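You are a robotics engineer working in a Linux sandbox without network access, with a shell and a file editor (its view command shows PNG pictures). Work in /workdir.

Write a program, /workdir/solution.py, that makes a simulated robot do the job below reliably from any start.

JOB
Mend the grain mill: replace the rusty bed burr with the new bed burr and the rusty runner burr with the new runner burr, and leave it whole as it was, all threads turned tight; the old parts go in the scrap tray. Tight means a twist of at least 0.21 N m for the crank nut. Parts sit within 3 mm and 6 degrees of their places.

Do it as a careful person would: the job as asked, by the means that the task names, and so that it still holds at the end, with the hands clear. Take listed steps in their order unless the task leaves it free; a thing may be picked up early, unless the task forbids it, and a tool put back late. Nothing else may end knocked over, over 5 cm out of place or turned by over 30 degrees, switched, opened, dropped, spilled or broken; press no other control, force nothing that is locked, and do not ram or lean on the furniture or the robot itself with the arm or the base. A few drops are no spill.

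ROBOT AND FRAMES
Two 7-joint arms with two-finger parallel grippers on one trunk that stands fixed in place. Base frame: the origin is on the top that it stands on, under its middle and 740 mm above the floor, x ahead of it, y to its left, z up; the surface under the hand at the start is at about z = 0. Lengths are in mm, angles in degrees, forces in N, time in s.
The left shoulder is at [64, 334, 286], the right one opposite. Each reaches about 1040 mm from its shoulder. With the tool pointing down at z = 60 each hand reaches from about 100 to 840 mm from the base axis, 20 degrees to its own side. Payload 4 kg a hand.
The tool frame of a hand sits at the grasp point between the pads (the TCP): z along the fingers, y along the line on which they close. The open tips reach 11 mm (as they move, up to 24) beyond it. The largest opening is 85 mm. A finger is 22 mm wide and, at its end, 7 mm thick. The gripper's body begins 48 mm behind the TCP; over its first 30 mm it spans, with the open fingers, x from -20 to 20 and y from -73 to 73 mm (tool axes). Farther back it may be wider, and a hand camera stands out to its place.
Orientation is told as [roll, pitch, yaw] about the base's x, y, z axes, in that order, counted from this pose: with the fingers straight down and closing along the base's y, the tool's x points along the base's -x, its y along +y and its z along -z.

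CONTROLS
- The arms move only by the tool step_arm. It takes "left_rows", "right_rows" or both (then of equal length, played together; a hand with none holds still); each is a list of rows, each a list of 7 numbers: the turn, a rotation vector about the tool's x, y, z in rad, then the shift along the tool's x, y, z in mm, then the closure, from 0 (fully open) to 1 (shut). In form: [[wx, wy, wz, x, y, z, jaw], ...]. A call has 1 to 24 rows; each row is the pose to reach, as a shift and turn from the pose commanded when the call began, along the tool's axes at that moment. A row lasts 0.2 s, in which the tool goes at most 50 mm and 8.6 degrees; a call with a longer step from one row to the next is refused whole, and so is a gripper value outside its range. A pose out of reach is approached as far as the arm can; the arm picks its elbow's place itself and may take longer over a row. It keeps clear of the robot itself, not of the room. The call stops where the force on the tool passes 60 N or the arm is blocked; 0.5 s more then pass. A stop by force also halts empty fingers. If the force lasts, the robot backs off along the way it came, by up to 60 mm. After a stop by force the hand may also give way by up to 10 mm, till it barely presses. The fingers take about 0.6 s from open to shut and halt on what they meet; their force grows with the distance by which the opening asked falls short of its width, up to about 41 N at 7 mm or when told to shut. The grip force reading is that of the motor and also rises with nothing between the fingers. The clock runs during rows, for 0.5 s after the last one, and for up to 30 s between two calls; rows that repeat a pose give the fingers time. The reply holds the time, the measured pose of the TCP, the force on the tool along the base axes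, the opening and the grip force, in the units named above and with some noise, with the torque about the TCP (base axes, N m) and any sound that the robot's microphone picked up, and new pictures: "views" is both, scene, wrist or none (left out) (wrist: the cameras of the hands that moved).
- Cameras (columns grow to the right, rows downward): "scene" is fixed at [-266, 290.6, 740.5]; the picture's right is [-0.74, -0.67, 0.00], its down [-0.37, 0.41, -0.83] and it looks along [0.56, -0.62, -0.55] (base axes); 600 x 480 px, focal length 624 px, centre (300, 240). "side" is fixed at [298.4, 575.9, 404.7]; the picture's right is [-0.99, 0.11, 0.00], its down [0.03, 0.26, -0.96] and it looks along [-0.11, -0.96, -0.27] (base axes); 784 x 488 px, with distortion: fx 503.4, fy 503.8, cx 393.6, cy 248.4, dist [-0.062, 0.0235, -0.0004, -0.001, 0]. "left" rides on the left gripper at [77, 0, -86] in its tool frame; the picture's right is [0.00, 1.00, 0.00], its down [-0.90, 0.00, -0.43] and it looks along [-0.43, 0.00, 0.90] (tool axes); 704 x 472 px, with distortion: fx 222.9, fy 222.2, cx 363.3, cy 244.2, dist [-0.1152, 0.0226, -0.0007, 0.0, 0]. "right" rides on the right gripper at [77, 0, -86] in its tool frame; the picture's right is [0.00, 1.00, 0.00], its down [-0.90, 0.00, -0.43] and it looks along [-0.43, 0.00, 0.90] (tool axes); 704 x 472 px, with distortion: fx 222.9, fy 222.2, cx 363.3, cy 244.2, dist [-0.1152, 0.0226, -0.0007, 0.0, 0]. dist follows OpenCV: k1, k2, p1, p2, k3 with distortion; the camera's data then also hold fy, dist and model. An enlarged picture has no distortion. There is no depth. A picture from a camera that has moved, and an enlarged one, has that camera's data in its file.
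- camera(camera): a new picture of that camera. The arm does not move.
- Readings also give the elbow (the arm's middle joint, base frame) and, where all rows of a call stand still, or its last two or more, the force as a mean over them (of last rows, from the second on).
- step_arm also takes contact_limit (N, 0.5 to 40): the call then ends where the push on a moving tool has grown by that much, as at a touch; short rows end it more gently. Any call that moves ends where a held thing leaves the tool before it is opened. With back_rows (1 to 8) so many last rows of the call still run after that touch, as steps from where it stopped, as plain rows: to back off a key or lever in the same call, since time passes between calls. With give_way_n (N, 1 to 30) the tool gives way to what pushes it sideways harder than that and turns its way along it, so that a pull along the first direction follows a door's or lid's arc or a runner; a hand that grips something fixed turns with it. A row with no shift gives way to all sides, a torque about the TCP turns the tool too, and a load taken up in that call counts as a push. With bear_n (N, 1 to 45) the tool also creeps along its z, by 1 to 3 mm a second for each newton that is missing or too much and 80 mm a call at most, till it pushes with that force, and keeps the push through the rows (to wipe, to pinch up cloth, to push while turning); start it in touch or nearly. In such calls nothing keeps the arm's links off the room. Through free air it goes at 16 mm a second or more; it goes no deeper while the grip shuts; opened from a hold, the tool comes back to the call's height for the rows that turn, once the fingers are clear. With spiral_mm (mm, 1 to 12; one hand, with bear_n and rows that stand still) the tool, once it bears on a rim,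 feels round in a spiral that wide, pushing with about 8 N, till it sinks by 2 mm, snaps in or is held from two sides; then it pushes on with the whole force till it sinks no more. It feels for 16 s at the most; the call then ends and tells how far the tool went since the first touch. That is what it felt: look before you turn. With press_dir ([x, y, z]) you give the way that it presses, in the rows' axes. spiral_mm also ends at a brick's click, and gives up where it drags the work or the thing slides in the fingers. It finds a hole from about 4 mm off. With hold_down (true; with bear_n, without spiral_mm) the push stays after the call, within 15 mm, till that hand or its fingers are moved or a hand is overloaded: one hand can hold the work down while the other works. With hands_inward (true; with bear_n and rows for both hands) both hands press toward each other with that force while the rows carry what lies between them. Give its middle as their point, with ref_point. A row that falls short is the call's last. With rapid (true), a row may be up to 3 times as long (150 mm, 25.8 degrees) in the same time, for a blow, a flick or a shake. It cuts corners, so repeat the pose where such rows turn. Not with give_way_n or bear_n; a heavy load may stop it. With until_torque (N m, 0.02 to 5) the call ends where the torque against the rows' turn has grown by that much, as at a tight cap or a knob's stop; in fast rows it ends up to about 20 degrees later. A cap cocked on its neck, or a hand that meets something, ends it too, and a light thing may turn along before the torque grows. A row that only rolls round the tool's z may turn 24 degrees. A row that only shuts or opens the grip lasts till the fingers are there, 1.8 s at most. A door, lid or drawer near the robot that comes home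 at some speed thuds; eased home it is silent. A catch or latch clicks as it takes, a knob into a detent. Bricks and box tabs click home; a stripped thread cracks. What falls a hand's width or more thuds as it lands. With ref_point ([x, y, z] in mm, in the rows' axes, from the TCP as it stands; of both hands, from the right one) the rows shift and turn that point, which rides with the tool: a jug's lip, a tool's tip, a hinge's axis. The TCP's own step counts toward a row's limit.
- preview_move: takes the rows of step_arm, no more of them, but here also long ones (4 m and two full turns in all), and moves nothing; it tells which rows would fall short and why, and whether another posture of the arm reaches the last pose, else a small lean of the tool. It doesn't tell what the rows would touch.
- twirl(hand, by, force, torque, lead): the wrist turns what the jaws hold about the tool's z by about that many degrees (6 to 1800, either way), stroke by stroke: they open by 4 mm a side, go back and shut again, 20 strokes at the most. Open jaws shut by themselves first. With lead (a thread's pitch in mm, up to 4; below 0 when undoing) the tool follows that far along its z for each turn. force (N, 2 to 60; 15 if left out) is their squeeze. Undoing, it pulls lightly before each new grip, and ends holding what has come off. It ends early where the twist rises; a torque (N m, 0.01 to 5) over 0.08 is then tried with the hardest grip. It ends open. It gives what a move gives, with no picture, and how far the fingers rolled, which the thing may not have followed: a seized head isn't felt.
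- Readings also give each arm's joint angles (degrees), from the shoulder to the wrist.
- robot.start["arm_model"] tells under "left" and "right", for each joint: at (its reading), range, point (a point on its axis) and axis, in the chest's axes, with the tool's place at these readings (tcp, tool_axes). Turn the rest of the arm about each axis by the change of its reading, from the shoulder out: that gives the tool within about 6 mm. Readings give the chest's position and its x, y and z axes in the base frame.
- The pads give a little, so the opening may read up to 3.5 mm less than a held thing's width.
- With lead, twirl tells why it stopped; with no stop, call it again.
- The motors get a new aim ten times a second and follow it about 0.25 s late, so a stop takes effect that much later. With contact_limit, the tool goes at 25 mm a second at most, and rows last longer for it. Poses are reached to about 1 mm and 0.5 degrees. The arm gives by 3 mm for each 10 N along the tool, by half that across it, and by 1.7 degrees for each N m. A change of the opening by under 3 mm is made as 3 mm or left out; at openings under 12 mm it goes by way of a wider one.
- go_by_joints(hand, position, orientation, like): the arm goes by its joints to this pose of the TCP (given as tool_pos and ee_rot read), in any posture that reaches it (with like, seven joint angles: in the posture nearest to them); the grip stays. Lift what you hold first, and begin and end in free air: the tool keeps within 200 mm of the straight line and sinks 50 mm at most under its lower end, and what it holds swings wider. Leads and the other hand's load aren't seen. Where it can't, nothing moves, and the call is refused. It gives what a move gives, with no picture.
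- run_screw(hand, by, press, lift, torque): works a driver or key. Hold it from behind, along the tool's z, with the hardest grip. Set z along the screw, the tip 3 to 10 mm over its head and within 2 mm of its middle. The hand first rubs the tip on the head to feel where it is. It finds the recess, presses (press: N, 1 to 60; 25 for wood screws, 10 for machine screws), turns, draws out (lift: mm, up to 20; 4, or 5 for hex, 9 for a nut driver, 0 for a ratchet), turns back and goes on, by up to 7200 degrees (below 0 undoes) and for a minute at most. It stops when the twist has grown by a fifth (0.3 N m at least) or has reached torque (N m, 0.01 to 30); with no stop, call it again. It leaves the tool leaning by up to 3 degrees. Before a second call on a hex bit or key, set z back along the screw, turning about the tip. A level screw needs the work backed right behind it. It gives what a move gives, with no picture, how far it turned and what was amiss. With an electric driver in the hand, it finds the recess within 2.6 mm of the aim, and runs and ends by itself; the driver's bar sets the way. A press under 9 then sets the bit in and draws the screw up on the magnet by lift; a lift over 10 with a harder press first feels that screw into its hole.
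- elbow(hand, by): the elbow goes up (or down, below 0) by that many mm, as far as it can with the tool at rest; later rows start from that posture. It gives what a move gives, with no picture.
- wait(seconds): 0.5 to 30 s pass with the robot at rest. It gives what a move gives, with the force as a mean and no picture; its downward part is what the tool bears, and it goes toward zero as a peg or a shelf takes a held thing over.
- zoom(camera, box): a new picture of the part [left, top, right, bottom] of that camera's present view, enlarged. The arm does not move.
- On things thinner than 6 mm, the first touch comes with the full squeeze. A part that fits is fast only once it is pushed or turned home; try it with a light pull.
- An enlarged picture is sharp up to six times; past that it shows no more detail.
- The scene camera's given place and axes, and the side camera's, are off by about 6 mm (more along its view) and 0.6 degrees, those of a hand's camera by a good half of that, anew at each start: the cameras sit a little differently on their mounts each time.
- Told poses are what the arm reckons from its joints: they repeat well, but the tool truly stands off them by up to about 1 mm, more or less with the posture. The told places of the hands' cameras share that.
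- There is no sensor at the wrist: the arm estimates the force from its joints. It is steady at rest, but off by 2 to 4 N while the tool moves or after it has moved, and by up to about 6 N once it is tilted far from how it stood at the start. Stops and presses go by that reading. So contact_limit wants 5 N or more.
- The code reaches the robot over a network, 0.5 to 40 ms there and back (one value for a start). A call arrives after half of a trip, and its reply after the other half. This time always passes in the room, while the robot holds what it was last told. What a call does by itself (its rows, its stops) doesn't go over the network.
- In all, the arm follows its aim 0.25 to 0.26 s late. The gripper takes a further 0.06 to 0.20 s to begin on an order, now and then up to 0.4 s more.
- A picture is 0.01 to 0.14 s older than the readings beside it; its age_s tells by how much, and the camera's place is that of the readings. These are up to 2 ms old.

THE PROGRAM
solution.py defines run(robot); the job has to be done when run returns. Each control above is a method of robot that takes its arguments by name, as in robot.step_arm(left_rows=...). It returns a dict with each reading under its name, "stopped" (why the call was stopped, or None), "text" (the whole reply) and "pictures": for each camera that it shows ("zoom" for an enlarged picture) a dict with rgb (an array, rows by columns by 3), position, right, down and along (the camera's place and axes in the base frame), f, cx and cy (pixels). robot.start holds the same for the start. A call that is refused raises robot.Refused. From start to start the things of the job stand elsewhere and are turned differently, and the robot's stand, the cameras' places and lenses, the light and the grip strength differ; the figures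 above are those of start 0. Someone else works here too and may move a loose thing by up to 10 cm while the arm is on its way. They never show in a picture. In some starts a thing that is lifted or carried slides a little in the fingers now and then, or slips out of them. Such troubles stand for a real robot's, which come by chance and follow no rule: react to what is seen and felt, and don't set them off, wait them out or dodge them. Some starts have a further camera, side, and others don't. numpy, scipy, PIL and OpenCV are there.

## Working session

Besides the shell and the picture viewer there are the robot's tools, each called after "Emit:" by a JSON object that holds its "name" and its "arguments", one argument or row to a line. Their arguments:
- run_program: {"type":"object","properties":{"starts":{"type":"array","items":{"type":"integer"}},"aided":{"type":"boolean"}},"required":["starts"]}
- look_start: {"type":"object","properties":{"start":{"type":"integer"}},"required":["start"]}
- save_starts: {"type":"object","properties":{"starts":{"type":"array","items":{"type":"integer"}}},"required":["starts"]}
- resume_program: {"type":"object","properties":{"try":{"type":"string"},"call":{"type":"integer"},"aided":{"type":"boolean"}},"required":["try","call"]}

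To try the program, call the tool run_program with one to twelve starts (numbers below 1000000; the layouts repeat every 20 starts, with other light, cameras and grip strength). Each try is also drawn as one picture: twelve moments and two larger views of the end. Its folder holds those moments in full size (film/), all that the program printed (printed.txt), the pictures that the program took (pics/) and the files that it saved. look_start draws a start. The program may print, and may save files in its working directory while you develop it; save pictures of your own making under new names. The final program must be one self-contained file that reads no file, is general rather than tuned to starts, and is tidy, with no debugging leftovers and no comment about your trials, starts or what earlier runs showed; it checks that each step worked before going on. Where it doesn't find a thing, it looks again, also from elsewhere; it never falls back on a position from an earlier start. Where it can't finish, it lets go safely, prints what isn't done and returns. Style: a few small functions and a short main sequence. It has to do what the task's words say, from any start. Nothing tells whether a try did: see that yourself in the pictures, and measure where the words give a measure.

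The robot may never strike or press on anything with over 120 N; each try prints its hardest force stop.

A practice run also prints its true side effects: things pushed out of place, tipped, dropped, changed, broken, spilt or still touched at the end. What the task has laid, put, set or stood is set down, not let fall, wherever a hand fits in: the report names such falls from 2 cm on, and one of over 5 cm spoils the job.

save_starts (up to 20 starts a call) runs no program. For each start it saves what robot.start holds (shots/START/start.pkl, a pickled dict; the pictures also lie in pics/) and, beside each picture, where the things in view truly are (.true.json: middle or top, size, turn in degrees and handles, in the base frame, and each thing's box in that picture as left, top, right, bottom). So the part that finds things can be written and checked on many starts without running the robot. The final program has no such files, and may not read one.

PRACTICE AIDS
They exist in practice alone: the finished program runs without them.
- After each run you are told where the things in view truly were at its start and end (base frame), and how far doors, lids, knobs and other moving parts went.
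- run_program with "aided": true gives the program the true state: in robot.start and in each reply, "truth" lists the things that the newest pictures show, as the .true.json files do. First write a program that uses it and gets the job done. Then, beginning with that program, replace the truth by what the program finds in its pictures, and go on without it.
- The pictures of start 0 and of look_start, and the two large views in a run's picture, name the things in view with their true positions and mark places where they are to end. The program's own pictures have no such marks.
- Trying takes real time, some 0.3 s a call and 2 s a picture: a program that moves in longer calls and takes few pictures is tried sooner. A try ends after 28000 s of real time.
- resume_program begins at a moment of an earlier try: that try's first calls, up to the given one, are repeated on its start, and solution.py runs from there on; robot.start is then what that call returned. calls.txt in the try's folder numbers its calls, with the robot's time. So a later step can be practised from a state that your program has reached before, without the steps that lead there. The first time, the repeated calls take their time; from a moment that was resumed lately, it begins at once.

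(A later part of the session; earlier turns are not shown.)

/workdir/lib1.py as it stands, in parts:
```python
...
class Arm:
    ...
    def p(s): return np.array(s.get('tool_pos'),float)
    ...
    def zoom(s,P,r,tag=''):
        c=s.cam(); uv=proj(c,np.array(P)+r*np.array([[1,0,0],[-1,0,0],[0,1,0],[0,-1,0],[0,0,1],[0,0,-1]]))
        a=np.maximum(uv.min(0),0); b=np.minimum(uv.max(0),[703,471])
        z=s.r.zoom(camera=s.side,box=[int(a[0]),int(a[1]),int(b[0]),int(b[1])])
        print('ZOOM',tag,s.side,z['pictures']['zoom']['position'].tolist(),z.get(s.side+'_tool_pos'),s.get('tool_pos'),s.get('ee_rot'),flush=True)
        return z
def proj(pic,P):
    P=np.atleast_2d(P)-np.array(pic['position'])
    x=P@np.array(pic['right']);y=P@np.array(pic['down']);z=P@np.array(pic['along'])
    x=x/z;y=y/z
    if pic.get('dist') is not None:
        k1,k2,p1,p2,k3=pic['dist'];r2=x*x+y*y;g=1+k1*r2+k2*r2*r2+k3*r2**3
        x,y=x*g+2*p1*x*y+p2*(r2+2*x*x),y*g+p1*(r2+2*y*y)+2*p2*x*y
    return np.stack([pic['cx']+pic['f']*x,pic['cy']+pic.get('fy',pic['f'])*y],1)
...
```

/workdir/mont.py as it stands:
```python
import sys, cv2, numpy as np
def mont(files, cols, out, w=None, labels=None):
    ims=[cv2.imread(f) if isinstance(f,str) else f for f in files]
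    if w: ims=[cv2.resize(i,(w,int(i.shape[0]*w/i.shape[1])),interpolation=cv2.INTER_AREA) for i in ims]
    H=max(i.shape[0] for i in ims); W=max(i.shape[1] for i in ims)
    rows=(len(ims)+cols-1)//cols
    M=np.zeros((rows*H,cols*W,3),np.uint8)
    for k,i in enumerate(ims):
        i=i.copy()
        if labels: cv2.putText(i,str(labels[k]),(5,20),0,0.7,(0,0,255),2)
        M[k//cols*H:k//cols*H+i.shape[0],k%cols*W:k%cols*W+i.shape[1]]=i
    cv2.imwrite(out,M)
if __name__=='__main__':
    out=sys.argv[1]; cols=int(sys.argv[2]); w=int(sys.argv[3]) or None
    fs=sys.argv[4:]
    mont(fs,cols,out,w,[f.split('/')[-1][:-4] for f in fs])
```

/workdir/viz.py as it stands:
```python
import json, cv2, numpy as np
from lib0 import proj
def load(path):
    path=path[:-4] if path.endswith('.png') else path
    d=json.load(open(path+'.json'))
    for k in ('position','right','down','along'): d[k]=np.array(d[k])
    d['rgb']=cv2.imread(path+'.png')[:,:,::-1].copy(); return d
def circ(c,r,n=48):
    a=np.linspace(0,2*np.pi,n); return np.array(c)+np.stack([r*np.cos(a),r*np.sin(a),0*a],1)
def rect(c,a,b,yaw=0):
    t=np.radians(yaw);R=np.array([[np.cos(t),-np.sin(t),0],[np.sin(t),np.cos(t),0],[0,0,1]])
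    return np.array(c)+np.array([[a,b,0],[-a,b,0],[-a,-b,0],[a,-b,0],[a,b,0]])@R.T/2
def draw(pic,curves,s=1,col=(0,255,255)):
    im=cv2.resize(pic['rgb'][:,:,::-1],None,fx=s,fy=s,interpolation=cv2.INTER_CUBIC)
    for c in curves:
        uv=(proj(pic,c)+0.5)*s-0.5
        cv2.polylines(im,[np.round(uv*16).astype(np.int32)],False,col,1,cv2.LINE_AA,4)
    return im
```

Emit:
{"name": "run_program", "arguments": {
  "starts": [0,7,11,13],
  "aided": true
}}

```text
start 0: the program ran to its end; ended at 169 s after 102 calls; force stops 0; side effects: none; picture: runs/006_start0/film.png
truly, at the start (base frame, mm): new bed burr middle [305.0, -182.0, 6.0], turned -132.0 degrees; new runner burr middle [311.0, -84.0, 34.0], turned -96.0 degrees; mill hopper middle [190.0, -180.0, 120.0], turned -90.0 degrees; mill crank middle [190.0, -221.0, 182.0], turned -90.0 degrees; crank nut middle [190.0, -180.0, 181.0], turned -90.0 degrees; rusty runner burr middle [190.0, -180.0, 138.0], turned -90.0 degrees; scrap tray top [230.0, -470.0, 4.0], turned -90.0 degrees; mill leaflet middle [475.0, -85.0, 133.0], turned -85.0 degrees; scrap tray middle [230.0, -470.0, 11.0], turned -90.0 degrees
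truly, at the end (base frame, mm): new bed burr middle [305.0, -182.0, 6.0], turned -132.0 degrees; new runner burr middle [311.0, -84.0, 34.0], turned -96.0 degrees; mill hopper middle [211.0, 29.0, 39.0], turned -89.0 degrees; mill crank middle [150.0, -35.0, 20.0], turned -90.0 degrees; crank nut middle [240.0, -40.0, 8.0], turned -48.0 degrees; rusty bed burr middle [190.0, -180.0, 98.0], turned -90.0 degrees; rusty runner burr middle [190.0, -180.0, 138.0], turned -90.0 degrees; scrap tray top [230.0, -470.0, 4.0], turned -90.0 degrees; mill leaflet middle [475.0, -85.0, 133.0], turned -85.0 degrees; scrap tray middle [230.0, -470.0, 11.0], turned -90.0 degrees; votive candle middle [320.0, 100.0, 20.0], turned 101.0 degrees
, -138.0, 306.3] None [190.0, -215.7, 221.0] [0.2, -0.2, -90.3]
     mill crank [190.0, -220.0, 217.0] -91.0 1
     crank nut [240.0, -40.0, 8.0] -48.0 0
l crank down [561] t 143.9 p [150.6, -30.3, 24.8] r [-0.5, -0.1, -90.4] F [0.3, -0.9, 1.6] T [0.37, -0.02, 0.06] w 16.0 gf 40.7 q [108, 44, 48, 122, -56, 39, -110] stopped in row 8 (left hand): the force on the tool changed by as much as was asked; the commanded pose now lies on the row's line, as far along as the tool got
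ZOOM crank on table left [148.9, 47.5, 176.0] None [149.2, -30.4, 90.4] [0.2, -0.2, -90.4]
     mill crank [150.0, -35.0, 20.0] -90.0 0
     crank nut [240.0, -40.0, 8.0] -48.0 0
l over hopper [585] t 152.8 p [190.2, -179.1, 239.6] r [0.0, -0.1, 104.4] F [0.9, -0.6, -0.9] T [0.02, 0.07, 0.17] w 80.0 gf 0.0 q [89, 33, 24, 75, -13, 74, 10] 
ZOOM hopper left [208.8, -253.0, 325.1] None [190.2, -179.1, 239.6] [0.0, -0.1, 104.4]
l hopper gripped [598] t 156.0 p [189.7, -179.5, 159.7] r [0.1, -0.1, 104.4] F [0.7, -1.7, 0.1] T [0.24, -0.06, 0.08] w 56.8 gf 40.2 q [88, 37, 22, 83, -15, 62, 12] 
ZOOM hopper gripped left [208.5, -253.3, 245.5] None [189.7, -179.5, 159.7] [0.1, -0.1, 104.4]
l up [607] t 158.0 p [189.8, -179.2, 285.5] r [0.1, 0.1, 104.4] F [0.7, -0.9, -4.1] T [0.22, -0.03, 0.01] w 56.8 gf 40.7 q [88, 31, 23, 69, -12, 81, 9] 
ZOOM hopper held left [208.5, -252.7, 371.2] None [189.8, -179.2, 285.5] [0.1, 0.1, 104.4]
     mill hopper [189.0, -180.0, 245.0] -90.0 0
l hopper down [634] t 163.5 p [211.1, 29.4, 78.6] r [-0.1, 0.3, 104.3] F [1.1, -1.0, 0.0] T [0.06, 0.0, 0.08] w 56.8 gf 40.4 q [78, 26, 20, 125, -18, 29, 31] stopped in row 6 (left hand): the force on the tool changed by as much as was asked; the commanded pose now lies on the row's line, as far along as the tool got
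ZOOM hopper on table left [228.3, -42.4, 256.3] None [210.1, 30.6, 170.0] [-0.1, 0.5, 104.3]
     mill hopper [211.0, 29.0, 39.0] -89.0 0
l over runner [649] t 168.7 p [190.3, -181.1, 238.5] r [0.0, -0.4, 104.4] F [1.1, 0.8, -0.1] T [-0.06, 0.06, 0.0] w 80.0 gf 0.0 q [88, 33, 23, 74, -13, 74, 10] 
ZOOM runner left [208.7, -255.2, 324.0] None [190.3, -181.1, 238.5] [0.0, -0.4, 104.4]
     new bed burr [305.0, -182.0, 6.0] -132.0 0
     new runner burr [311.0, -84.0, 34.0] -96.0 0
     mill hopper [211.0, 29.0, 39.0] -89.0 0
     mill crank [150.0, -35.0, 20.0] -90.0 0
     crank nut [240.0, -40.0, 8.0] -48.0 0
     rusty bed burr [190.0, -180.0, 98.0] -90.0 0
     rusty runner burr [190.0, -180.0, 138.0] -90.0 0

start 7: the program ran to its end; ended at 174 s after 99 calls; force stops 0; side effects: none; picture: runs/006_start7/film.png
truly, at the start (base frame, mm): new bed burr middle [209.0, 154.0, 6.0], turned -74.0 degrees; new runner burr middle [363.0, -14.0, 34.0], turned -140.0 degrees; mill hopper middle [240.0, -130.0, 120.0], turned -90.0 degrees; mill crank middle [240.0, -171.0, 182.0], turned -90.0 degrees; crank nut middle [240.0, -130.0, 181.0], turned -90.0 degrees; rusty runner burr middle [240.0, -130.0, 138.0], turned -90.0 degrees; scrap tray top [280.0, -420.0, 4.0], turned -90.0 degrees; mill leaflet middle [564.0, -152.0, 133.0], turned -90.0 degrees; votive candle middle [370.0, 150.0, 20.0], turned 101.0 degrees; scrap tray middle [280.0, -420.0, 11.0], turned -90.0 degrees
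truly, at the end (base frame, mm): new bed burr middle [209.0, 154.0, 6.0], turned -74.0 degrees; new runner burr middle [363.0, -14.0, 34.0], turned -140.0 degrees; mill hopper middle [240.0, -130.0, 120.0], turned -92.0 degrees; mill crank middle [161.0, 46.0, 20.0], turned -90.0 degrees; crank nut middle [100.0, -200.0, 8.0], turned -70.0 degrees; rusty runner burr middle [239.0, -130.0, 138.0], turned -89.0 degrees; scrap tray top [280.0, -420.0, 4.0], turned -90.0 degrees; mill leaflet middle [564.0, -152.0, 133.0], turned -90.0 degrees; scrap tray middle [280.0, -420.0, 11.0], turned -90.0 degrees; votive candle middle [370.0, 150.0, 20.0], turned 101.0 degrees
 T [0.11, 0.25, -0.04] w 16.1 gf 42.2 q [103, 46, 67, 77, -42, 83, -128] 
ZOOM crank held left [239.9, -90.4, 307.1] None [239.8, -166.3, 221.2] [-0.1, 0.1, -89.8]
     mill crank [240.0, -171.0, 217.0] -90.0 1
     crank nut [100.0, -200.0, 8.0] -70.0 0
l crank down [576] t 148.9 p [160.5, 50.2, 24.4] r [0.0, -0.2, -89.7] F [1.0, -1.1, -0.4] T [0.22, 0.17, 0.05] w 16.1 gf 41.4 q [106, 41, 51, 135, -67, 34, -90] stopped in row 7 (left hand): the force on the tool changed by as much as was asked; the commanded pose now lies on the row's line, as far along as the tool got
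ZOOM crank on table left [159.7, 126.7, 174.9] None [160.0, 50.3, 89.9] [0.0, -0.3, -89.7]
     mill crank [161.0, 46.0, 20.0] -90.0 0
     crank nut [100.0, -200.0, 8.0] -70.0 0
l over hopper [602] t 157.7 p [239.8, -130.7, 239.5] r [-0.1, -0.4, 111.1] F [0.0, -0.2, -1.2] T [0.06, 0.02, -0.04] w 80.0 gf 0.0 q [88, 30, 32, 82, -16, 72, 14] 
ZOOM hopper left [267.6, -203.8, 324.8] None [239.8, -130.7, 239.5] [-0.1, -0.4, 111.1]
l hopper gripped [613] t 160.5 p [239.7, -129.9, 160.4] r [0.2, 0.2, 111.7] F [0.8, -2.0, -1.8] T [0.3, 0.13, -0.01] w 57.1 gf 41.6 q [88, 35, 31, 90, -20, 59, 17] 
ZOOM hopper gripped left [268.6, -201.6, 246.4] None [239.7, -129.9, 160.4] [0.2, 0.2, 111.7]
l up [622] t 162.5 p [240.1, -130.1, 271.5] r [-0.2, 0.5, 111.5] F [0.9, -0.9, 0.8] T [0.2, 0.27, 0.1] w 0.0 gf 29.8 q [89, 28, 34, 79, -15, 76, 13] stopped in row 7 (left hand): the held thing left the tool; the commanded pose is now the measured one
ZOOM hopper held left [267.8, -201.7, 358.1] None [240.1, -130.1, 271.5] [-0.2, 0.5, 111.5]
     mill hopper [240.0, -130.0, 120.0] -92.0 0
l hopper down [645] t 168.9 p [270.5, 50.0, 70.5] r [-0.1, 0.4, 111.5] F [0.2, -0.5, 0.1] T [0.12, 0.04, -0.07] w 0.0 gf 29.7 q [73, 29, 27, 124, -26, 31, 42] 
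ZOOM hopper on table left [297.9, -21.3, 256.2] None [270.2, 50.2, 169.8] [-0.2, 0.5, 111.5]
     mill hopper [240.0, -130.0, 120.0] -92.0 0
l over runner [659] t 173.9 p [239.2, -130.4, 238.9] r [-0.2, -0.5, 111.5] F [-0.9, -0.3, -0.9] T [0.09, -0.03, 0.08] w 80.4 gf 0.1 q [89, 30, 34, 82, -17, 72, 14] 
ZOOM runner left [267.6, -203.5, 324.3] None [239.2, -130.4, 238.9] [-0.2, -0.5, 111.5]
     new bed burr [209.0, 154.0, 6.0] -74.0 0
     new runner burr [363.0, -14.0, 34.0] -140.0 0
     mill hopper [240.0, -130.0, 120.0] -92.0 0
     mill crank [161.0, 46.0, 20.0] -90.0 0
     crank nut [100.0, -200.0, 8.0] -70.0 0
     rusty runner burr [239.0, -130.0, 138.0] -89.0 0

start 11: the program ran to its end; ended at 167 s after 99 calls; force stops 0; side effects: none; picture: runs/006_start11/film.png
truly, at the start (base frame, mm): new bed burr middle [163.0, 293.0, 6.0], turned -118.0 degrees; new runner burr middle [409.0, 211.0, 34.0], turned 39.0 degrees; mill hopper middle [340.0, 70.0, 120.0], turned -90.0 degrees; mill crank middle [340.0, 29.0, 182.0], turned -90.0 degrees; crank nut middle [340.0, 70.0, 181.0], turned -90.0 degrees; rusty runner burr middle [340.0, 70.0, 138.0], turned -90.0 degrees; scrap tray top [380.0, -220.0, 4.0], turned -90.0 degrees; mill leaflet middle [607.0, -46.0, 133.0], turned -99.0 degrees; scrap tray middle [380.0, -220.0, 11.0], turned -90.0 degrees
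truly, at the end (base frame, mm): new bed burr middle [163.0, 293.0, 6.0], turned -118.0 degrees; new runner burr middle [409.0, 211.0, 34.0], turned 39.0 degrees; mill hopper middle [200.0, -80.0, 39.0], turned -90.0 degrees; mill crank middle [111.0, -204.0, 20.0], turned -90.0 degrees; crank nut middle [170.0, 39.0, 8.0], turned -84.0 degrees; rusty bed burr middle [340.0, 70.0, 98.0], turned -90.0 degrees; rusty runner burr middle [340.0, 70.0, 138.0], turned -90.0 degrees; scrap tray top [380.0, -220.0, 4.0], turned -90.0 degrees; mill leaflet middle [607.0, -46.0, 133.0], turned -99.0 degrees; scrap tray middle [380.0, -220.0, 11.0], turned -90.0 degrees; votive candle middle [470.0, 350.0, 20.0], turned 101.0 degrees
nk held left [342.1, 110.8, 306.7] None [340.4, 33.8, 221.0] [-0.2, -0.1, -90.2]
     mill crank [341.0, 30.0, 217.0] -90.0 1
     crank nut [170.0, 39.0, 8.0] -84.0 0
l crank down [555] t 142.2 p [110.3, -199.7, 24.5] r [0.1, -0.3, -90.0] F [0.2, -1.4, 2.1] T [-0.03, 0.01, 0.12] w 16.0 gf 43.8 q [104, 52, 34, 89, -35, 49, -146] stopped in row 7 (left hand): the force on the tool changed by as much as was asked; the commanded pose now lies on the row's line, as far along as the tool got
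ZOOM crank on table left [111.6, -122.9, 175.6] None [110.4, -200.3, 90.3] [-0.4, -0.3, -90.0]
     mill crank [111.0, -204.0, 20.0] -90.0 0
     crank nut [170.0, 39.0, 8.0] -84.0 0
l over hopper [574] t 149.6 p [340.2, 69.5, 239.8] r [-0.1, 0.2, 136.8] F [-1.2, -0.1, -0.1] T [0.01, -0.18, -0.1] w 80.1 gf 0.0 q [59, 14, 20, 103, -5, 62, 6] 
ZOOM hopper left [396.8, 16.9, 325.9] None [340.2, 69.5, 239.8] [-0.1, 0.2, 136.8]
l hopper gripped [585] t 152.8 p [340.1, 69.8, 160.1] r [-0.1, -0.4, 136.9] F [0.7, 0.5, 1.0] T [-0.18, 0.13, 0.11] w 57.1 gf 43.0 q [58, 21, 21, 111, -9, 49, 10] 
ZOOM hopper gripped left [397.6, 16.5, 245.2] None [340.1, 69.8, 160.1] [-0.1, -0.4, 136.9]
l up [595] t 154.8 p [339.6, 70.0, 285.5] r [-0.1, -0.3, 136.9] F [0.5, 0.3, -3.5] T [-0.11, 0.11, -0.18] w 57.1 gf 43.3 q [60, 11, 21, 97, -4, 71, 5] 
ZOOM hopper held left [396.8, 16.9, 371.0] None [339.6, 70.0, 285.5] [-0.1, -0.3, 136.9]
     mill hopper [340.0, 70.0, 245.0] -90.0 0
l hopper down [620] t 161.0 p [199.8, -80.6, 79.2] r [0.0, -0.1, 137.0] F [-0.7, 0.1, 0.4] T [0.07, -0.05, -0.09] w 57.1 gf 43.5 q [78, 34, 11, 107, -10, 39, -18] stopped in row 6 (left hand): the force on the tool changed by as much as was asked; the commanded pose now lies on the row's line, as far along as the tool got
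ZOOM hopper on table left [256.7, -132.1, 254.8] None [199.7, -79.5, 169.5] [0.0, -0.1, 137.0]
     mill hopper [200.0, -80.0, 39.0] -90.0 0
l over runner [639] t 167.0 p [339.7, 68.9, 240.5] r [0.0, 0.0, 137.0] F [-1.6, 0.9, -0.6] T [-0.11, -0.26, -0.04] w 80.9 gf 0.1 q [59, 14, 20, 103, -5, 63, 6] 
ZOOM runner left [396.9, 16.3, 326.2] None [339.7, 68.9, 240.5] [0.0, 0.0, 137.0]
     new bed burr [163.0, 293.0, 6.0] -118.0 0
     new runner burr [409.0, 211.0, 34.0] 39.0 0
     mill hopper [200.0, -80.0, 39.0] -90.0 0
     mill crank [111.0, -204.0, 20.0] -90.0 0
     crank nut [170.0, 39.0, 8.0] -84.0 0
     rusty bed burr [340.0, 70.0, 98.0] -90.0 0
     rusty runner burr [340.0, 70.0, 138.0] -90.0 0

start 13: the program did not end by itself; ended at 5261 s after 7039 calls; force stops 0; side effects: mill hopper is still touched; picture: runs/006_start13/film.png
truly, at the start (base frame, mm): new bed burr middle [106.0, 87.0, 6.0], turned -92.0 degrees; new runner burr middle [274.0, 69.0, 34.0], turned -26.0 degrees; mill hopper middle [190.0, -80.0, 120.0], turned -90.0 degrees; mill crank middle [190.0, -121.0, 182.0], turned -90.0 degrees; crank nut middle [190.0, -80.0, 181.0], turned -90.0 degrees; rusty runner burr middle [190.0, -80.0, 138.0], turned -90.0 degrees; scrap tray top [230.0, -370.0, 4.0], turned -90.0 degrees; mill leaflet middle [505.0, 44.0, 133.0], turned -88.0 degrees; scrap tray middle [230.0, -370.0, 11.0], turned -90.0 degrees
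truly, at the end (base frame, mm): new bed burr middle [106.0, 87.0, 6.0], turned -92.0 degrees; new runner burr middle [274.0, 69.0, 34.0], turned -26.0 degrees; mill hopper middle [100.0, -201.0, 146.0], turned -85.0 degrees; mill crank middle [138.0, -322.0, 15.0], turned 87.0 degrees; crank nut middle [238.0, -203.0, 8.0], turned -56.0 degrees; rusty bed burr middle [190.0, -80.0, 98.0], turned -90.0 degrees; rusty runner burr middle [190.0, -79.0, 138.0], turned -92.0 degrees; scrap tray top [231.0, -371.0, 4.0], turned -90.0 degrees; scrap tray middle [231.0, -371.0, 11.0], turned -90.0 degrees
he tool got
ZOOM nut on table left [316.9, -210.9, 172.9] None [240.6, -196.0, 87.2] [-1.2, -0.1, 169.8]
     crank nut [238.0, -203.0, 8.0] -56.0 0
l over crank [521] t 131.2 p [189.7, -116.9, 239.8] r [0.0, 0.1, -90.0] F [-0.5, 0.0, -1.8] T [0.09, -0.14, 0.07] w 45.1 gf 0.0 q [116, 41, 77, 89, -41, 82, -126] 
ZOOM crank left [191.1, -39.5, 325.6] None [189.7, -116.9, 239.8] [0.0, 0.1, -90.0]
     mill crank [185.0, -121.0, 180.0] -96.0 4
     crank nut [238.0, -203.0, 8.0] -56.0 0
l crank gripped [533] t 134.7 p [190.6, -117.0, 189.9] r [0.2, -0.3, -89.6] F [1.1, -0.9, 6.0] T [0.04, 0.07, 0.01] w 0.0 gf 23.0 q [114, 42, 71, 94, -42, 73, -125] 
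ZOOM crank gripped left [190.7, -39.0, 275.1] None [190.6, -117.0, 189.9] [0.2, -0.3, -89.6]
l up [538] t 135.8 p [189.5, -116.0, 205.9] r [0.2, -0.2, -89.6] F [0.5, 0.2, -0.3] T [0.0, 0.05, -0.13] w 0.0 gf 26.3 q [115, 41, 72, 93, -40, 75, -126] stopped in row 3 (left hand): the held thing left the tool; the commanded pose is now the measured one
ZOOM crank held left [189.5, -38.3, 291.4] None [189.5, -116.0, 205.9] [0.2, -0.2, -89.6]
     mill crank [189.0, -121.0, 180.0] -91.0 4
     crank nut [238.0, -203.0, 8.0] -56.0 0
l crank down [554] t 140.8 p [190.2, 70.9, 23.8] r [0.0, -0.2, -89.6] F [-1.0, -0.1, 1.2] T [-0.01, -0.37, -0.02] w 0.0 gf 26.0 q [99, 41, 50, 137, -68, 33, -82] stopped in row 8 (left hand): the force on the tool changed by as much as was asked; the commanded pose now lies on the row's line, as far along as the tool got
ZOOM crank on table left [190.7, 147.9, 175.6] None [190.2, 70.1, 90.4] [0.0, -0.4, -89.6]
     mill crank [189.0, -121.0, 180.0] -91.0 4
     crank nut [238.0, -203.0, 8.0] -56.0 0
l over hopper [575] t 149.0 p [190.0, -80.7, 239.3] r [0.2, -0.3, 107.4] F [0.3, 0.4, -1.3] T [-0.13, 0.06, -0.03] w 80.4 gf 0.0 q [98, 22, 37, 95, -14, 67, 15] 
ZOOM hopper left [214.2, -153.6, 324.7] None [190.0, -80.7, 239.3] [0.2, -0.3, 107.4]
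l hopper gripped [590] t 153.1 p [190.4, -79.6, 159.5] r [-0.1, -0.2, 107.6] F [-1.4, -0.6, -0.3] T [-0.04, -0.17, 0.03] w 57.1 gf 33.0 q [97, 28, 36, 103, -20, 54, 19] 
ZOOM hopper gripped left [214.5, -152.7, 244.8] None [190.4, -79.6, 159.5] [-0.1, -0.2, 107.6]
l up [599] t 155.1 p [190.1, -79.1, 285.3] r [-0.1, -0.3, 107.6] F [-0.2, -1.0, -2.7] T [0.14, -0.13, -0.03] w 57.1 gf 32.8 q [100, 20, 39, 89, -12, 74, 13] 
ZOOM hopper held left [214.3, -152.3, 370.6] None [190.1, -79.1, 285.3] [-0.1, -0.3, 107.6]
     mill hopper [190.0, -80.0, 245.0] -90.0 0
```

```bash
cd /workdir; ls -la --time-style=full-iso runs/*/solution.py runs/*/printed.txt | tail -16
```

```text
-rw-r--r-- 1 agent agent 1732 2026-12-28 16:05:57.060212743 +0000 runs/002_start0/printed.txt
-rw-r--r-- 1 agent agent 3291 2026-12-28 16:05:39.082582781 +0000 runs/002_start0/solution.py
-rw-r--r-- 1 agent agent 8411 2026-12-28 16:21:31.956252175 +0000 runs/003_start0/printed.txt
-rw-r--r-- 1 agent agent 3520 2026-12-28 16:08:38.220487401 +0000 runs/003_start0/solution.py
-rw-r--r-- 1 agent agent 1942 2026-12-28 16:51:10.576327195 +0000 runs/004_start0/printed.txt
-rw-r--r-- 1 agent agent 2897 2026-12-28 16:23:57.457652790 +0000 runs/004_start0/solution.py
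-rw-r--r-- 1 agent agent 5024 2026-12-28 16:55:49.024338939 +0000 runs/005_start0/printed.txt
-rw-r--r-- 1 agent agent 3789 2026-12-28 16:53:27.190985891 +0000 runs/005_start0/solution.py
-rw-r--r-- 1 agent agent 9406 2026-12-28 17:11:33.488378775 +0000 runs/006_start0/printed.txt
-rw-r--r-- 1 agent agent 7352 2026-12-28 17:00:42.224555231 +0000 runs/006_start0/solution.py
-rw-r--r-- 1 agent agent 9365 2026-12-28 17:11:23.184378340 +0000 runs/006_start11/printed.txt
-rw-r--r-- 1 agent agent 7352 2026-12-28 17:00:42.590179453 +0000 runs/006_start11/solution.py
-rw-r--r-- 1 agent agent 8504 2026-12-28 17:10:44.312376701 +0000 runs/006_start13/printed.txt
-rw-r--r-- 1 agent agent 7352 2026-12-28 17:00:42.995782183 +0000 runs/006_start13/solution.py
-rw-r--r-- 1 agent agent 9320 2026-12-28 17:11:42.000379134 +0000 runs/006_start7/printed.txt
-rw-r--r-- 1 agent agent 7352 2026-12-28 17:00:40.664119105 +0000 runs/006_start7/solution.py
```

```bash
cd /workdir
grep -v ZOOM runs/006_start13/printed.txt | cut -c1-200 | sed 's/stopped in row/STOP/' | head -48; sed -n '95,104p' runs/006_start13/calls.txt; du -sh runs/*
```

```text
spot [ 100. -200.    0.]
spot [190.  70.   0.]
spot [ 240. -200.    0.]
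r park [5] t 1.6 p [279.6, -600.6, 399.5] r [0.3, 0.0, 0.1] F [1.4, -0.8, 1.0] T [0.2, 0.2, 0.12] w 85.3 gf 0.1 q [15, 10, 81, 86, -10, 92, -113] 
l view [32] t 9.9 p [189.3, -79.6, 300.0] r [0.2, 0.4, -92.5] F [0.8, -0.5, -1.0] T [-0.02, 0.11, 0.06] w 60.5 gf 0.1 q [92, 18, 27, 87, -8, 76, -151] 
l view [36] t 11.1 p [189.9, -80.5, 235.0] r [-0.1, -0.2, -92.6] F [0.6, -0.8, -0.5] T [0.15, 0.18, -0.01] w 60.5 gf 0.2 q [91, 21, 26, 95, -10, 65, -149] 
l view [48] t 14.2 p [219.9, -81.1, 235.0] r [-0.3, -0.1, 177.5] F [-1.0, -0.9, -1.1] T [0.05, -0.05, -0.11] w 60.5 gf 0.0 q [74, 21, 8, 93, -3, 65, -63] 
l view [58] t 17.4 p [192.0, -40.0, 289.4] r [-0.2, 0.5, 87.9] F [-0.2, -1.1, -2.4] T [0.12, -0.03, -0.09] w 60.5 gf 0.1 q [61, 13, -10, 95, 2, 71, 19] 
l view [63] t 18.6 p [189.3, -80.2, 235.1] r [0.0, -0.3, 87.4] F [-0.2, 0.0, 0.1] T [-0.13, 0.03, 0.16] w 60.5 gf 0.1 q [66, 21, -8, 94, 3, 64, 16] 
l view [73] t 21.8 p [159.8, -78.8, 235.6] r [0.1, 0.2, -2.3] F [0.1, -0.6, -0.1] T [0.26, -0.05, -0.16] w 60.5 gf 0.2 q [54, 22, -30, 95, 12, 65, 94] 
l view [82] t 24.0 p [190.6, -80.0, 234.8] r [-0.3, -0.1, -52.5] F [0.2, -0.5, 0.0] T [-0.19, 0.02, -0.02] w 60.5 gf 0.1 q [43, 25, -40, 94, 17, 66, 143] 
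l at nut [90] t 26.7 p [189.9, -79.8, 200.7] r [-0.3, -0.2, -57.2] F [-0.2, -0.7, -0.8] T [-0.01, -0.14, -0.04] w 42.4 gf 0.0 q [44, 28, -41, 98, 20, 61, 145] 
l grip [98] t 27.9 p [190.1, -79.5, 200.8] r [-0.2, -0.2, -57.2] F [0.9, 0.2, -0.6] T [-0.12, -0.15, -0.08] w 28.8 gf 32.7 q [44, 28, -41, 98, 20, 61, 145] 
l undo [133] t 33.3 p [190.1, -79.7, 201.9] r [0.0, -0.2, -87.4] F [-0.7, -0.7, -1.3] T [0.11, -0.06, -0.18] w 27.9 gf 32.1 q [119, 42, 80, 100, -43, 76, -121] 
l back [153] t 39.2 p [190.3, -80.1, 202.1] r [-0.4, 0.2, -57.4] F [0.4, -0.5, -1.0] T [0.08, 0.11, 0.04] w 40.3 gf 0.1 q [28, 58, -93, 97, 57, 88, 111] 
l grip [160] t 41.0 p [190.0, -79.8, 201.8] r [0.3, -0.2, -57.1] F [-0.6, -0.7, 0.0] T [0.12, 0.08, -0.02] w 27.9 gf 19.2 q [28, 57, -92, 97, 58, 88, 111] 
l undo [183] t 46.0 p [190.0, -79.6, 202.9] r [0.3, 0.1, -87.2] F [0.8, 0.5, -1.0] T [-0.04, 0.06, -0.04] w 27.9 gf 19.1 q [119, 42, 80, 100, -43, 76, -122] 
l back [199] t 52.1 p [191.2, -80.0, 203.0] r [0.1, -0.2, -57.3] F [-0.4, -0.1, -1.5] T [-0.19, -0.1, 0.03] w 40.3 gf 0.0 q [28, 56, -91, 97, 57, 87, 112] 
l grip [209] t 55.4 p [190.0, -79.7, 203.6] r [0.2, -0.2, -57.8] F [-0.7, -1.2, -0.7] T [-0.1, 0.0, -0.01] w 27.9 gf 19.5 q [28, 56, -91, 97, 56, 87, 112] 
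l undo [234] t 60.4 p [190.2, -79.4, 204.9] r [0.1, -0.3, -87.6] F [-0.3, 0.1, -1.6] T [0.03, -0.23, -0.01] w 27.9 gf 19.2 q [119, 42, 81, 100, -43, 76, -121] 
l back [251] t 66.3 p [191.0, -79.7, 204.8] r [-0.4, 0.0, -57.7] F [-0.4, -0.6, -1.8] T [0.05, -0.07, 0.15] w 40.3 gf 0.0 q [27, 56, -91, 96, 56, 87, 113] 
l grip [260] t 68.9 p [190.3, -80.1, 204.3] r [0.1, 0.2, -57.0] F [-0.8, 0.1, -0.7] T [0.06, -0.21, -0.04] w 27.9 gf 18.8 q [28, 56, -91, 96, 56, 87, 112] 
l undo [287] t 74.0 p [190.2, -79.7, 205.5] r [0.1, -0.2, -86.8] F [-0.3, 5.0, -1.0] T [-0.01, 0.0, -0.13] w 27.9 gf 19.9 q [119, 41, 79, 100, -42, 75, -123] 
l back [309] t 80.4 p [189.1, -80.5, 204.6] r [-0.1, 0.3, -57.5] F [0.1, -0.2, -0.8] T [-0.09, -0.11, -0.09] w 40.3 gf 0.0 q [28, 60, -95, 96, 59, 91, 110] 
l grip [319] t 83.0 p [190.3, -80.0, 205.2] r [0.0, 0.3, -57.3] F [-0.7, -0.2, -0.5] T [-0.12, -0.21, -0.02] w 27.9 gf 19.1 q [28, 60, -95, 96, 59, 91, 110] 
l undo [347] t 87.9 p [190.2, -79.8, 206.6] r [0.0, -0.2, -87.1] F [-0.7, 0.7, -0.2] T [-0.04, -0.43, -0.13] w 27.9 gf 19.8 q [119, 42, 80, 100, -43, 76, -122] 
l back [366] t 93.8 p [190.7, -80.0, 206.6] r [-0.2, 0.1, -57.4] F [0.2, -0.4, -1.2] T [0.05, -0.07, 0.12] w 40.3 gf 0.1 q [28, 56, -91, 96, 56, 87, 113] 
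l grip [373] t 95.7 p [189.9, -79.5, 206.8] r [0.2, -0.1, -57.2] F [-0.5, 0.0, -0.8] T [-0.08, -0.09, -0.09] w 27.9 gf 18.4 q [28, 56, -91, 96, 56, 87, 112] 
l undo [400] t 100.7 p [189.9, -79.5, 208.0] r [0.3, 0.1, -86.7] F [2.9, 2.8, 0.1] T [0.24, -0.11, -0.06] w 27.9 gf 19.7 q [119, 42, 81, 99, -42, 76, -123] 
l back [423] t 107.5 p [190.0, -80.1, 208.6] r [0.0, 0.0, -57.4] F [-1.0, 0.0, -0.4] T [0.17, -0.34, 0.04] w 40.3 gf 0.0 q [28, 55, -90, 96, 55, 86, 113] 
l grip [432] t 110.1 p [190.4, -79.8, 208.1] r [0.1, 0.0, -57.2] F [-0.3, 0.6, 0.3] T [0.0, -0.03, -0.04] w 27.9 gf 20.0 q [28, 55, -90, 96, 55, 86, 113] 
l undo [458] t 115.1 p [189.7, -80.1, 209.6] r [0.0, 0.1, -87.1] F [0.0, -0.3, -1.5] T [-0.08, -0.11, 0.05] w 27.9 gf 19.5 q [119, 41, 80, 99, -42, 76, -123] 
l pull [466] t 117.1 p [189.8, -80.2, 213.0] r [0.0, 0.1, -87.7] F [-0.1, -0.3, -1.6] T [0.17, -0.22, -0.02] w 27.9 gf 31.9 q [119, 41, 80, 99, -41, 76, -123] 
l up [469] t 117.8 p [189.5, -79.7, 243.7] r [0.2, 0.0, -87.7] F [-1.0, -0.9, -1.8] T [0.05, -0.34, -0.26] w 27.9 gf 31.6 q [120, 38, 82, 96, -39, 80, -125] 
     crank nut [190.0, -80.0, 224.0] 48.0 0
l nut down [500] t 124.6 p [239.2, -202.2, 29.3] r [-0.3, 0.1, 169.1] F [-0.5, -3.4, -1.0] T [0.16, 0.0, 0.14] w 27.9 gf 32.3 q [93, 56, 41, 81, -40, 57, -31] STOP 7 (left hand): the force o
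     crank nut [238.0, -203.0, 8.0] -56.0 0
l over crank [521] t 131.2 p [189.7, -116.9, 239.8] r [0.0, 0.1, -90.0] F [-0.5, 0.0, -1.8] T [0.09, -0.14, 0.07] w 45.1 gf 0.0 q [116, 41, 77, 89, -41, 82, -126] 
     mill crank [185.0, -121.0, 180.0] -96.0 4
     crank nut [238.0, -203.0, 8.0] -56.0 0
l crank gripped [533] t 134.7 p [190.6, -117.0, 189.9] r [0.2, -0.3, -89.6] F [1.1, -0.9, 6.0] T [0.04, 0.07, 0.01] w 0.0 gf 23.0 q [114, 42, 71, 94, -42, 73, -125] 
l up [538] t 135.8 p [189.5, -116.0, 205.9] r [0.2, -0.2, -89.6] F [0.5, 0.2, -0.3] T [0.0, 0.05, -0.13] w 0.0 gf 26.3 q [115, 41, 72, 93, -40, 75, -126] STOP 3 (left hand): the held thing l
     mill crank [189.0, -121.0, 180.0] -91.0 4
     crank nut [238.0, -203.0, 8.0] -56.0 0
l crank down [554] t 140.8 p [190.2, 70.9, 23.8] r [0.0, -0.2, -89.6] F [-1.0, -0.1, 1.2] T [-0.01, -0.37, -0.02] w 0.0 gf 26.0 q [99, 41, 50, 137, -68, 33, -82] STOP 8 (left hand): the forc
     mill crank [189.0, -121.0, 180.0] -91.0 4
     crank nut [238.0, -203.0, 8.0] -56.0 0
l over hopper [575] t 149.0 p [190.0, -80.7, 239.3] r [0.2, -0.3, 107.4] F [0.3, 0.4, -1.3] T [-0.13, 0.06, -0.03] w 80.4 gf 0.0 q [98, 22, 37, 95, -14, 67, 15] 
95 158.4 s step_arm
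96 159.1 s step_arm
97 159.8 s step_arm
98 160.6 s step_arm
99 161.3 s step_arm
100 162.1 s step_arm
101 162.8 s step_arm
102 163.5 s step_arm
103 164.2 s step_arm
104 165.0 s step_arm
15M	runs/002_start0
9.1M	runs/003_start0
7.3M	runs/004_start0
7.1M	runs/005_start0
15M	runs/006_start0
15M	runs/006_start11
13M	runs/006_start13
15M	runs/006_start7
```

View /workdir/runs/006_start13/film.png

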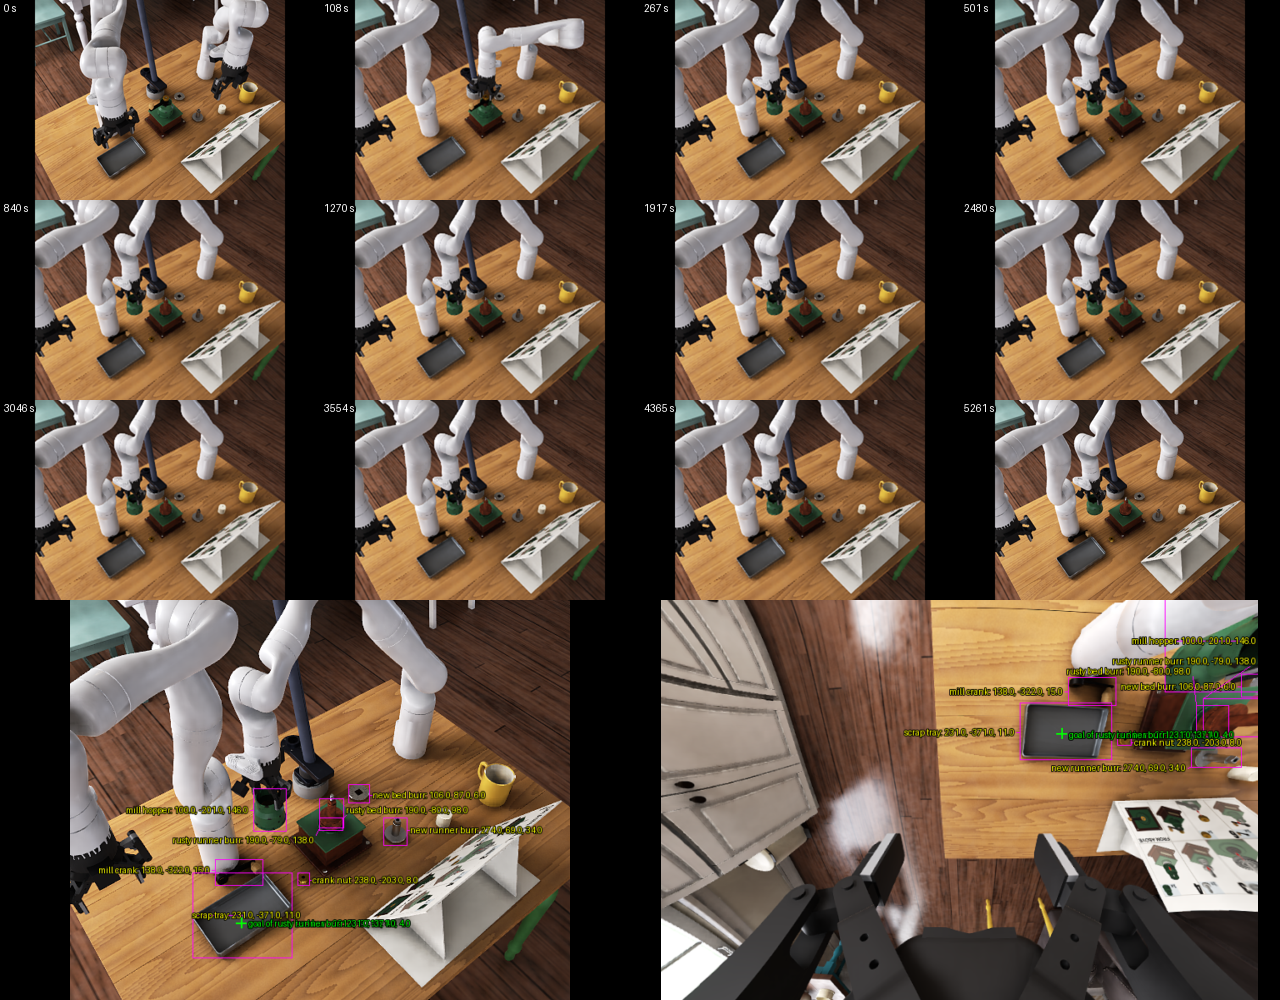

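```bash
cd /workdir; ls runs/006_start0/pics | grep png | tr '\n' ' '; grep ZOOM runs/006_start0/printed.txt | cut -d'[' -f1 | tr '\n' ' '; python3 mont.py tmp/a.png 5 400 $(ls runs/006_start0/pics/*zoom.png | tail -15)
```

```text
000_left.png 000_right.png 000_scene.png 000_side.png 005_zoom.png 007_zoom.png 010_zoom.png 012_zoom.png 014_zoom.png 017_zoom.png 019_zoom.png 023_zoom.png 080_zoom.png 087_zoom.png 091_zoom.png 094_zoom.png 096_zoom.png 103_zoom.png 107_zoom.png 111_zoom.png 113_zoom.png 120_zoom.png 123_zoom.png 124_zoom.png ZOOM cal left  ZOOM cal left  ZOOM cal left  ZOOM cal left  ZOOM cal left  ZOOM cal left  ZOOM cal left  ZOOM nut left  ZOOM nut held left  ZOOM nut on table left  ZOOM crank left  ZOOM crank gripped left  ZOOM crank held left  ZOOM crank on table left  ZOOM hopper left  ZOOM hopper gripped left  ZOOM hopper held left  ZOOM hopper on table left  ZOOM runner left  
```

View /workdir/tmp/a.png

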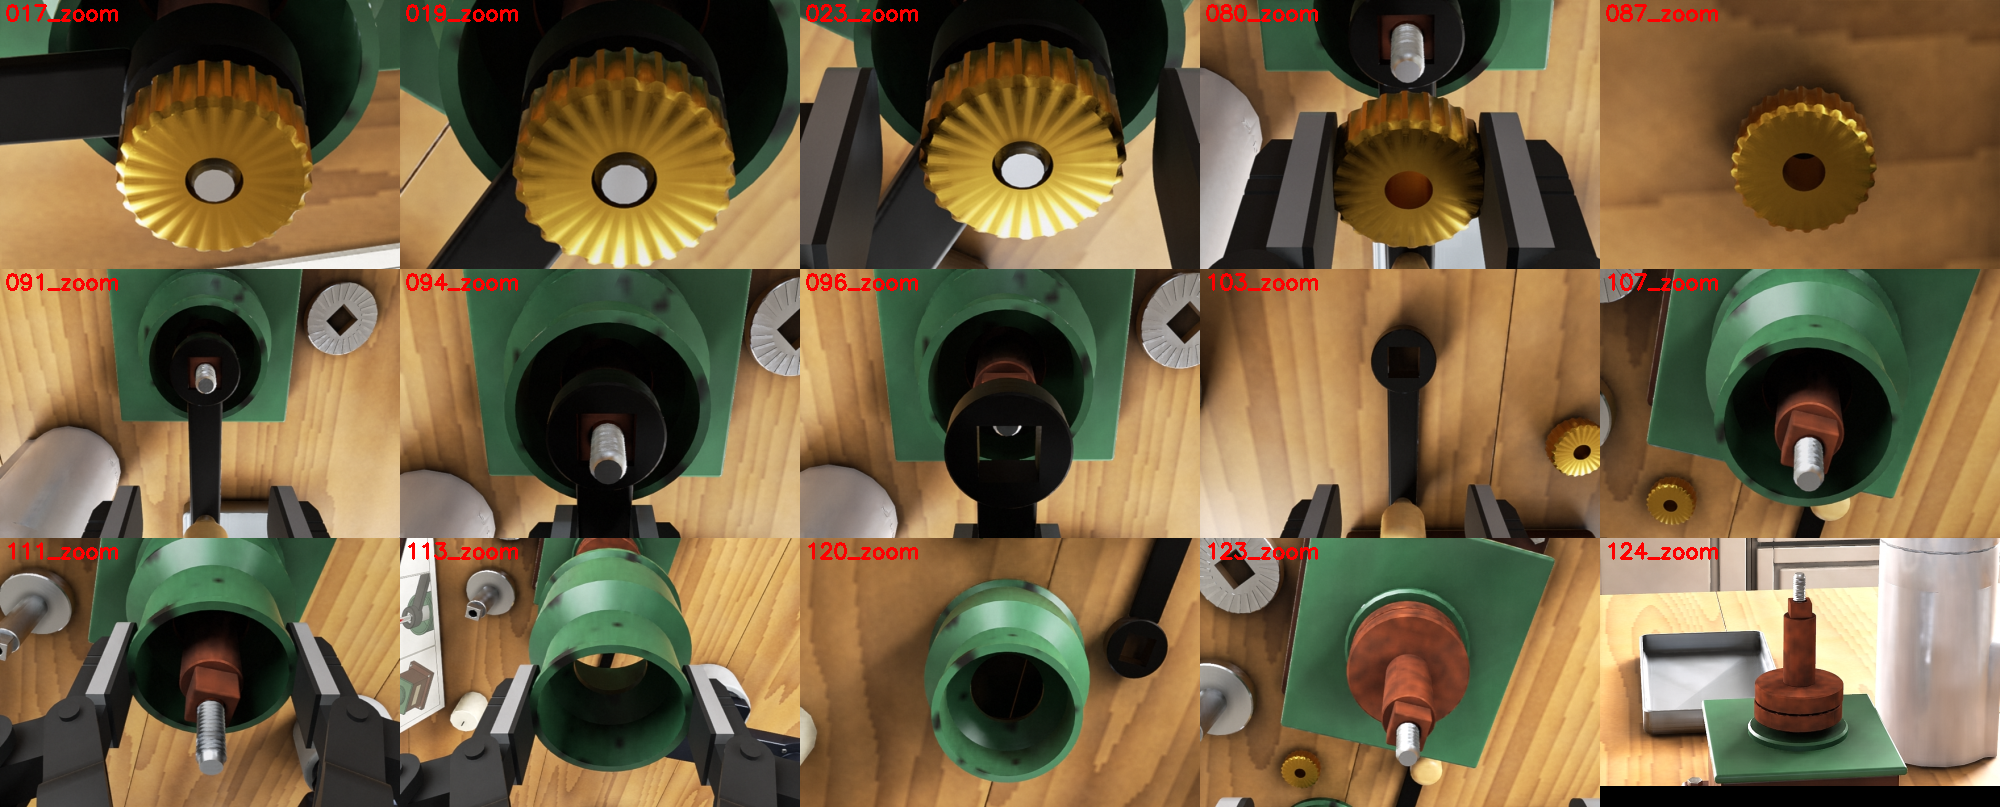

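```bash
cd /workdir; cat > calib_test.py <<'E'
import glob, sys, numpy as np, cv2, json
from scipy.optimize import least_squares
from scipy.spatial.transform import Rotation as Rot
from viz import *
def axes(p): return np.stack([p['right'],p['down'],p['along']],1)
def corr(p,c):
    q=dict(p); A=axes(p); q['position']=p['position']+A@c[:3]; B=A@Rot.from_rotvec(np.radians(c[3:6])).as_matrix()
    q['right'],q['down'],q['along']=B.T; return q
def tip(p,N):
    im=p['rgb'].astype(np.float32); mn=im.min(2); mx=im.max(2)
    m=((mn>0.7*mx)&(mx>70)).astype(np.uint8)
    m=cv2.morphologyEx(m,cv2.MORPH_OPEN,np.ones((9,9),np.uint8))
    n,l,st,c=cv2.connectedComponentsWithStats(m)
    u=proj(p,N)[0]
    i=min([i for i in range(1,n) if st[i,4]>300],key=lambda i:np.linalg.norm(c[i]-u))
    d=np.linalg.norm(p['position']-N)
    return c[i],st[i,2]/p['f']*((N-p['position'])@p['along'])
def calib(run,M,verbose=True):
    fs=sorted(glob.glob(f'runs/{run}/pics/*zoom.png'))[:8]
    P=[load(f) for f in fs]; N=np.array([*M,189.])
    U=[tip(p,N) for p in P]
    def res(x,prior=True):
        r=[(proj(corr(p,x[:6]),x[6:])[0]-u)/p['f']*np.linalg.norm(p['position']-N)/0.2 for p,(u,_) in zip(P,U)]
        return np.concatenate(r+[x[:3]/3.5,x[3:6]/0.35,[(x[8]-189)/3]])
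    s=least_squares(res,np.r_[np.zeros(6),N])
    if verbose:
        print(run,np.round(s.x,2),'dia',np.round([u[1] for u in U],1)); print('  res mm',np.round(s.fun[:16]*0.2,2)); print('  sd',np.round(np.sqrt(np.diag(np.linalg.inv(s.jac.T@s.jac))),2))
    return s.x
if __name__=='__main__':
    for run,M in [('006_start0',(190,-180)),('006_start7',(240,-130)),('006_start11',(340,70)),('006_start13',(190,-80))]: calib(run,M)
E
python3 calib_test.py; cat runs/006_start0/pics/005_zoom.json
```

```text
006_start0 [-6.7000e-01 -4.3100e+00 -6.0000e-01  3.0000e-02 -2.2000e-01 -9.0000e-02
  1.9027e+02 -1.7904e+02  1.9022e+02] dia [6.  6.  6.  5.8 5.9 6.  6.  6.1]
  res mm [-0.    0.18  0.17  0.24 -0.28  0.07 -0.05 -0.23 -0.06  0.06  0.21 -0.24
 -0.03  0.11  0.03 -0.19]
  sd [0.51 1.11 2.09 0.18 0.17 0.16 0.08 0.08 2.27]
006_start7 [ 2.3300e+00 -2.8900e+00 -2.8000e-01  1.3000e-01 -4.0000e-02  4.0000e-02
  2.3972e+02 -1.3083e+02  1.8978e+02] dia [6.  6.  5.9 5.9 5.9 5.9 6.  6.1]
  res mm [-0.03  0.08 -0.11 -0.21 -0.11 -0.12  0.02 -0.03  0.15 -0.09  0.09  0.06
 -0.01  0.22  0.01  0.09]
  sd [0.5  1.12 2.09 0.17 0.17 0.16 0.08 0.08 2.27]
006_start11 [-2.1400e+00  1.3500e+00 -3.6000e-01 -1.2000e-01 -3.2000e-01  3.3000e-01
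  3.4076e+02  6.9760e+01  1.8789e+02] dia [6.  5.9 6.  5.9 6.  6.  6.  6. ]
  res mm [ 0.01  0.09 -0.25  0.04 -0.1  -0.07  0.01 -0.01  0.1  -0.08 -0.13  0.04
  0.27 -0.13  0.08  0.11]
  sd [0.51 1.13 2.07 0.17 0.17 0.16 0.08 0.08 2.27]
006_start13 [ 6.0000e-01  1.0300e+00  2.5000e+00  1.8000e-01 -1.0000e-02 -3.0000e-02
  1.9146e+02 -7.9340e+01  1.8982e+02] dia [6.3 6.1 6.1 5.9 6.1 6.3 6.2 6.2]
  res mm [ 0.   -0.05  0.27 -0.03 -0.24  0.08 -0.14  0.05  0.23 -0.18  0.08 -0.13
 -0.    0.2  -0.19  0.06]
  sd [0.48 1.13 2.09 0.17 0.17 0.15 0.08 0.08 2.25]
{"position": [197.2, -103.2, 386.4], "right": [0.9945, -0.1042, 0.0056], "down": [-0.0965, -0.8987, 0.4276], "along": [-0.0395, -0.4259, -0.904], "f": 2134.4, "cx": 364.4, "cy": 407.7, "age_s": 0.035}
```

```bash
cd /workdir; cat > dims.py <<'E'
from calib_test import *
from mont import mont
c=np.array([-0.67,-4.3+0.45,-0.6+0.9,0.03,-0.22,-0.09])
import calib_test
def top(p,C,half=40,s=8):
    g=np.arange(-half*s,half*s+1)/s; X,Y=np.meshgrid(g,g)
    P=np.stack([C[0]-Y,C[1]-X,0*X+C[2]],-1).reshape(-1,3)
    uv=proj(p,P).astype(np.float32).reshape(X.shape+(2,))
    im=cv2.remap(p['rgb'][:,:,::-1].copy(),uv[...,0],uv[...,1],cv2.INTER_CUBIC)
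    im=(255*(im/255.)**0.6).astype(np.uint8)
    for k in range(-half,half+1,5):
        for a in (0,1):
            q=[half*s,half*s]; q[a]+=k*s; cv2.drawMarker(im,tuple(q),(0,255,255),cv2.MARKER_CROSS,7 if k%10==0 else 3,1)
    return im
if __name__=='__main__':
    L=lambda r,n: corr(load(f'runs/{r}/pics/{n:03d}_zoom'),c)
    M=np.array([190.3,-179.1])
    ims=[top(L('002_start0',14),[305.3,-181,12],32,8),top(L('002_start0',15),[311.3,-83,68],16,16),top(L('002_start0',15),[311.3,-83,12],32,8),
     top(L('006_start0',87),[240,-40,15],16,16),top(L('006_start0',94),[*M,174],32,8),top(L('006_start0',103),[150,-25,12],64,4),top(L('006_start0',107),[*M,158],32,8),top(L('006_start0',123),[*M,81],80,3)]
    mont(ims,4,'tmp/a.png')
E
python3 dims.py
```

```text
(no output)
```

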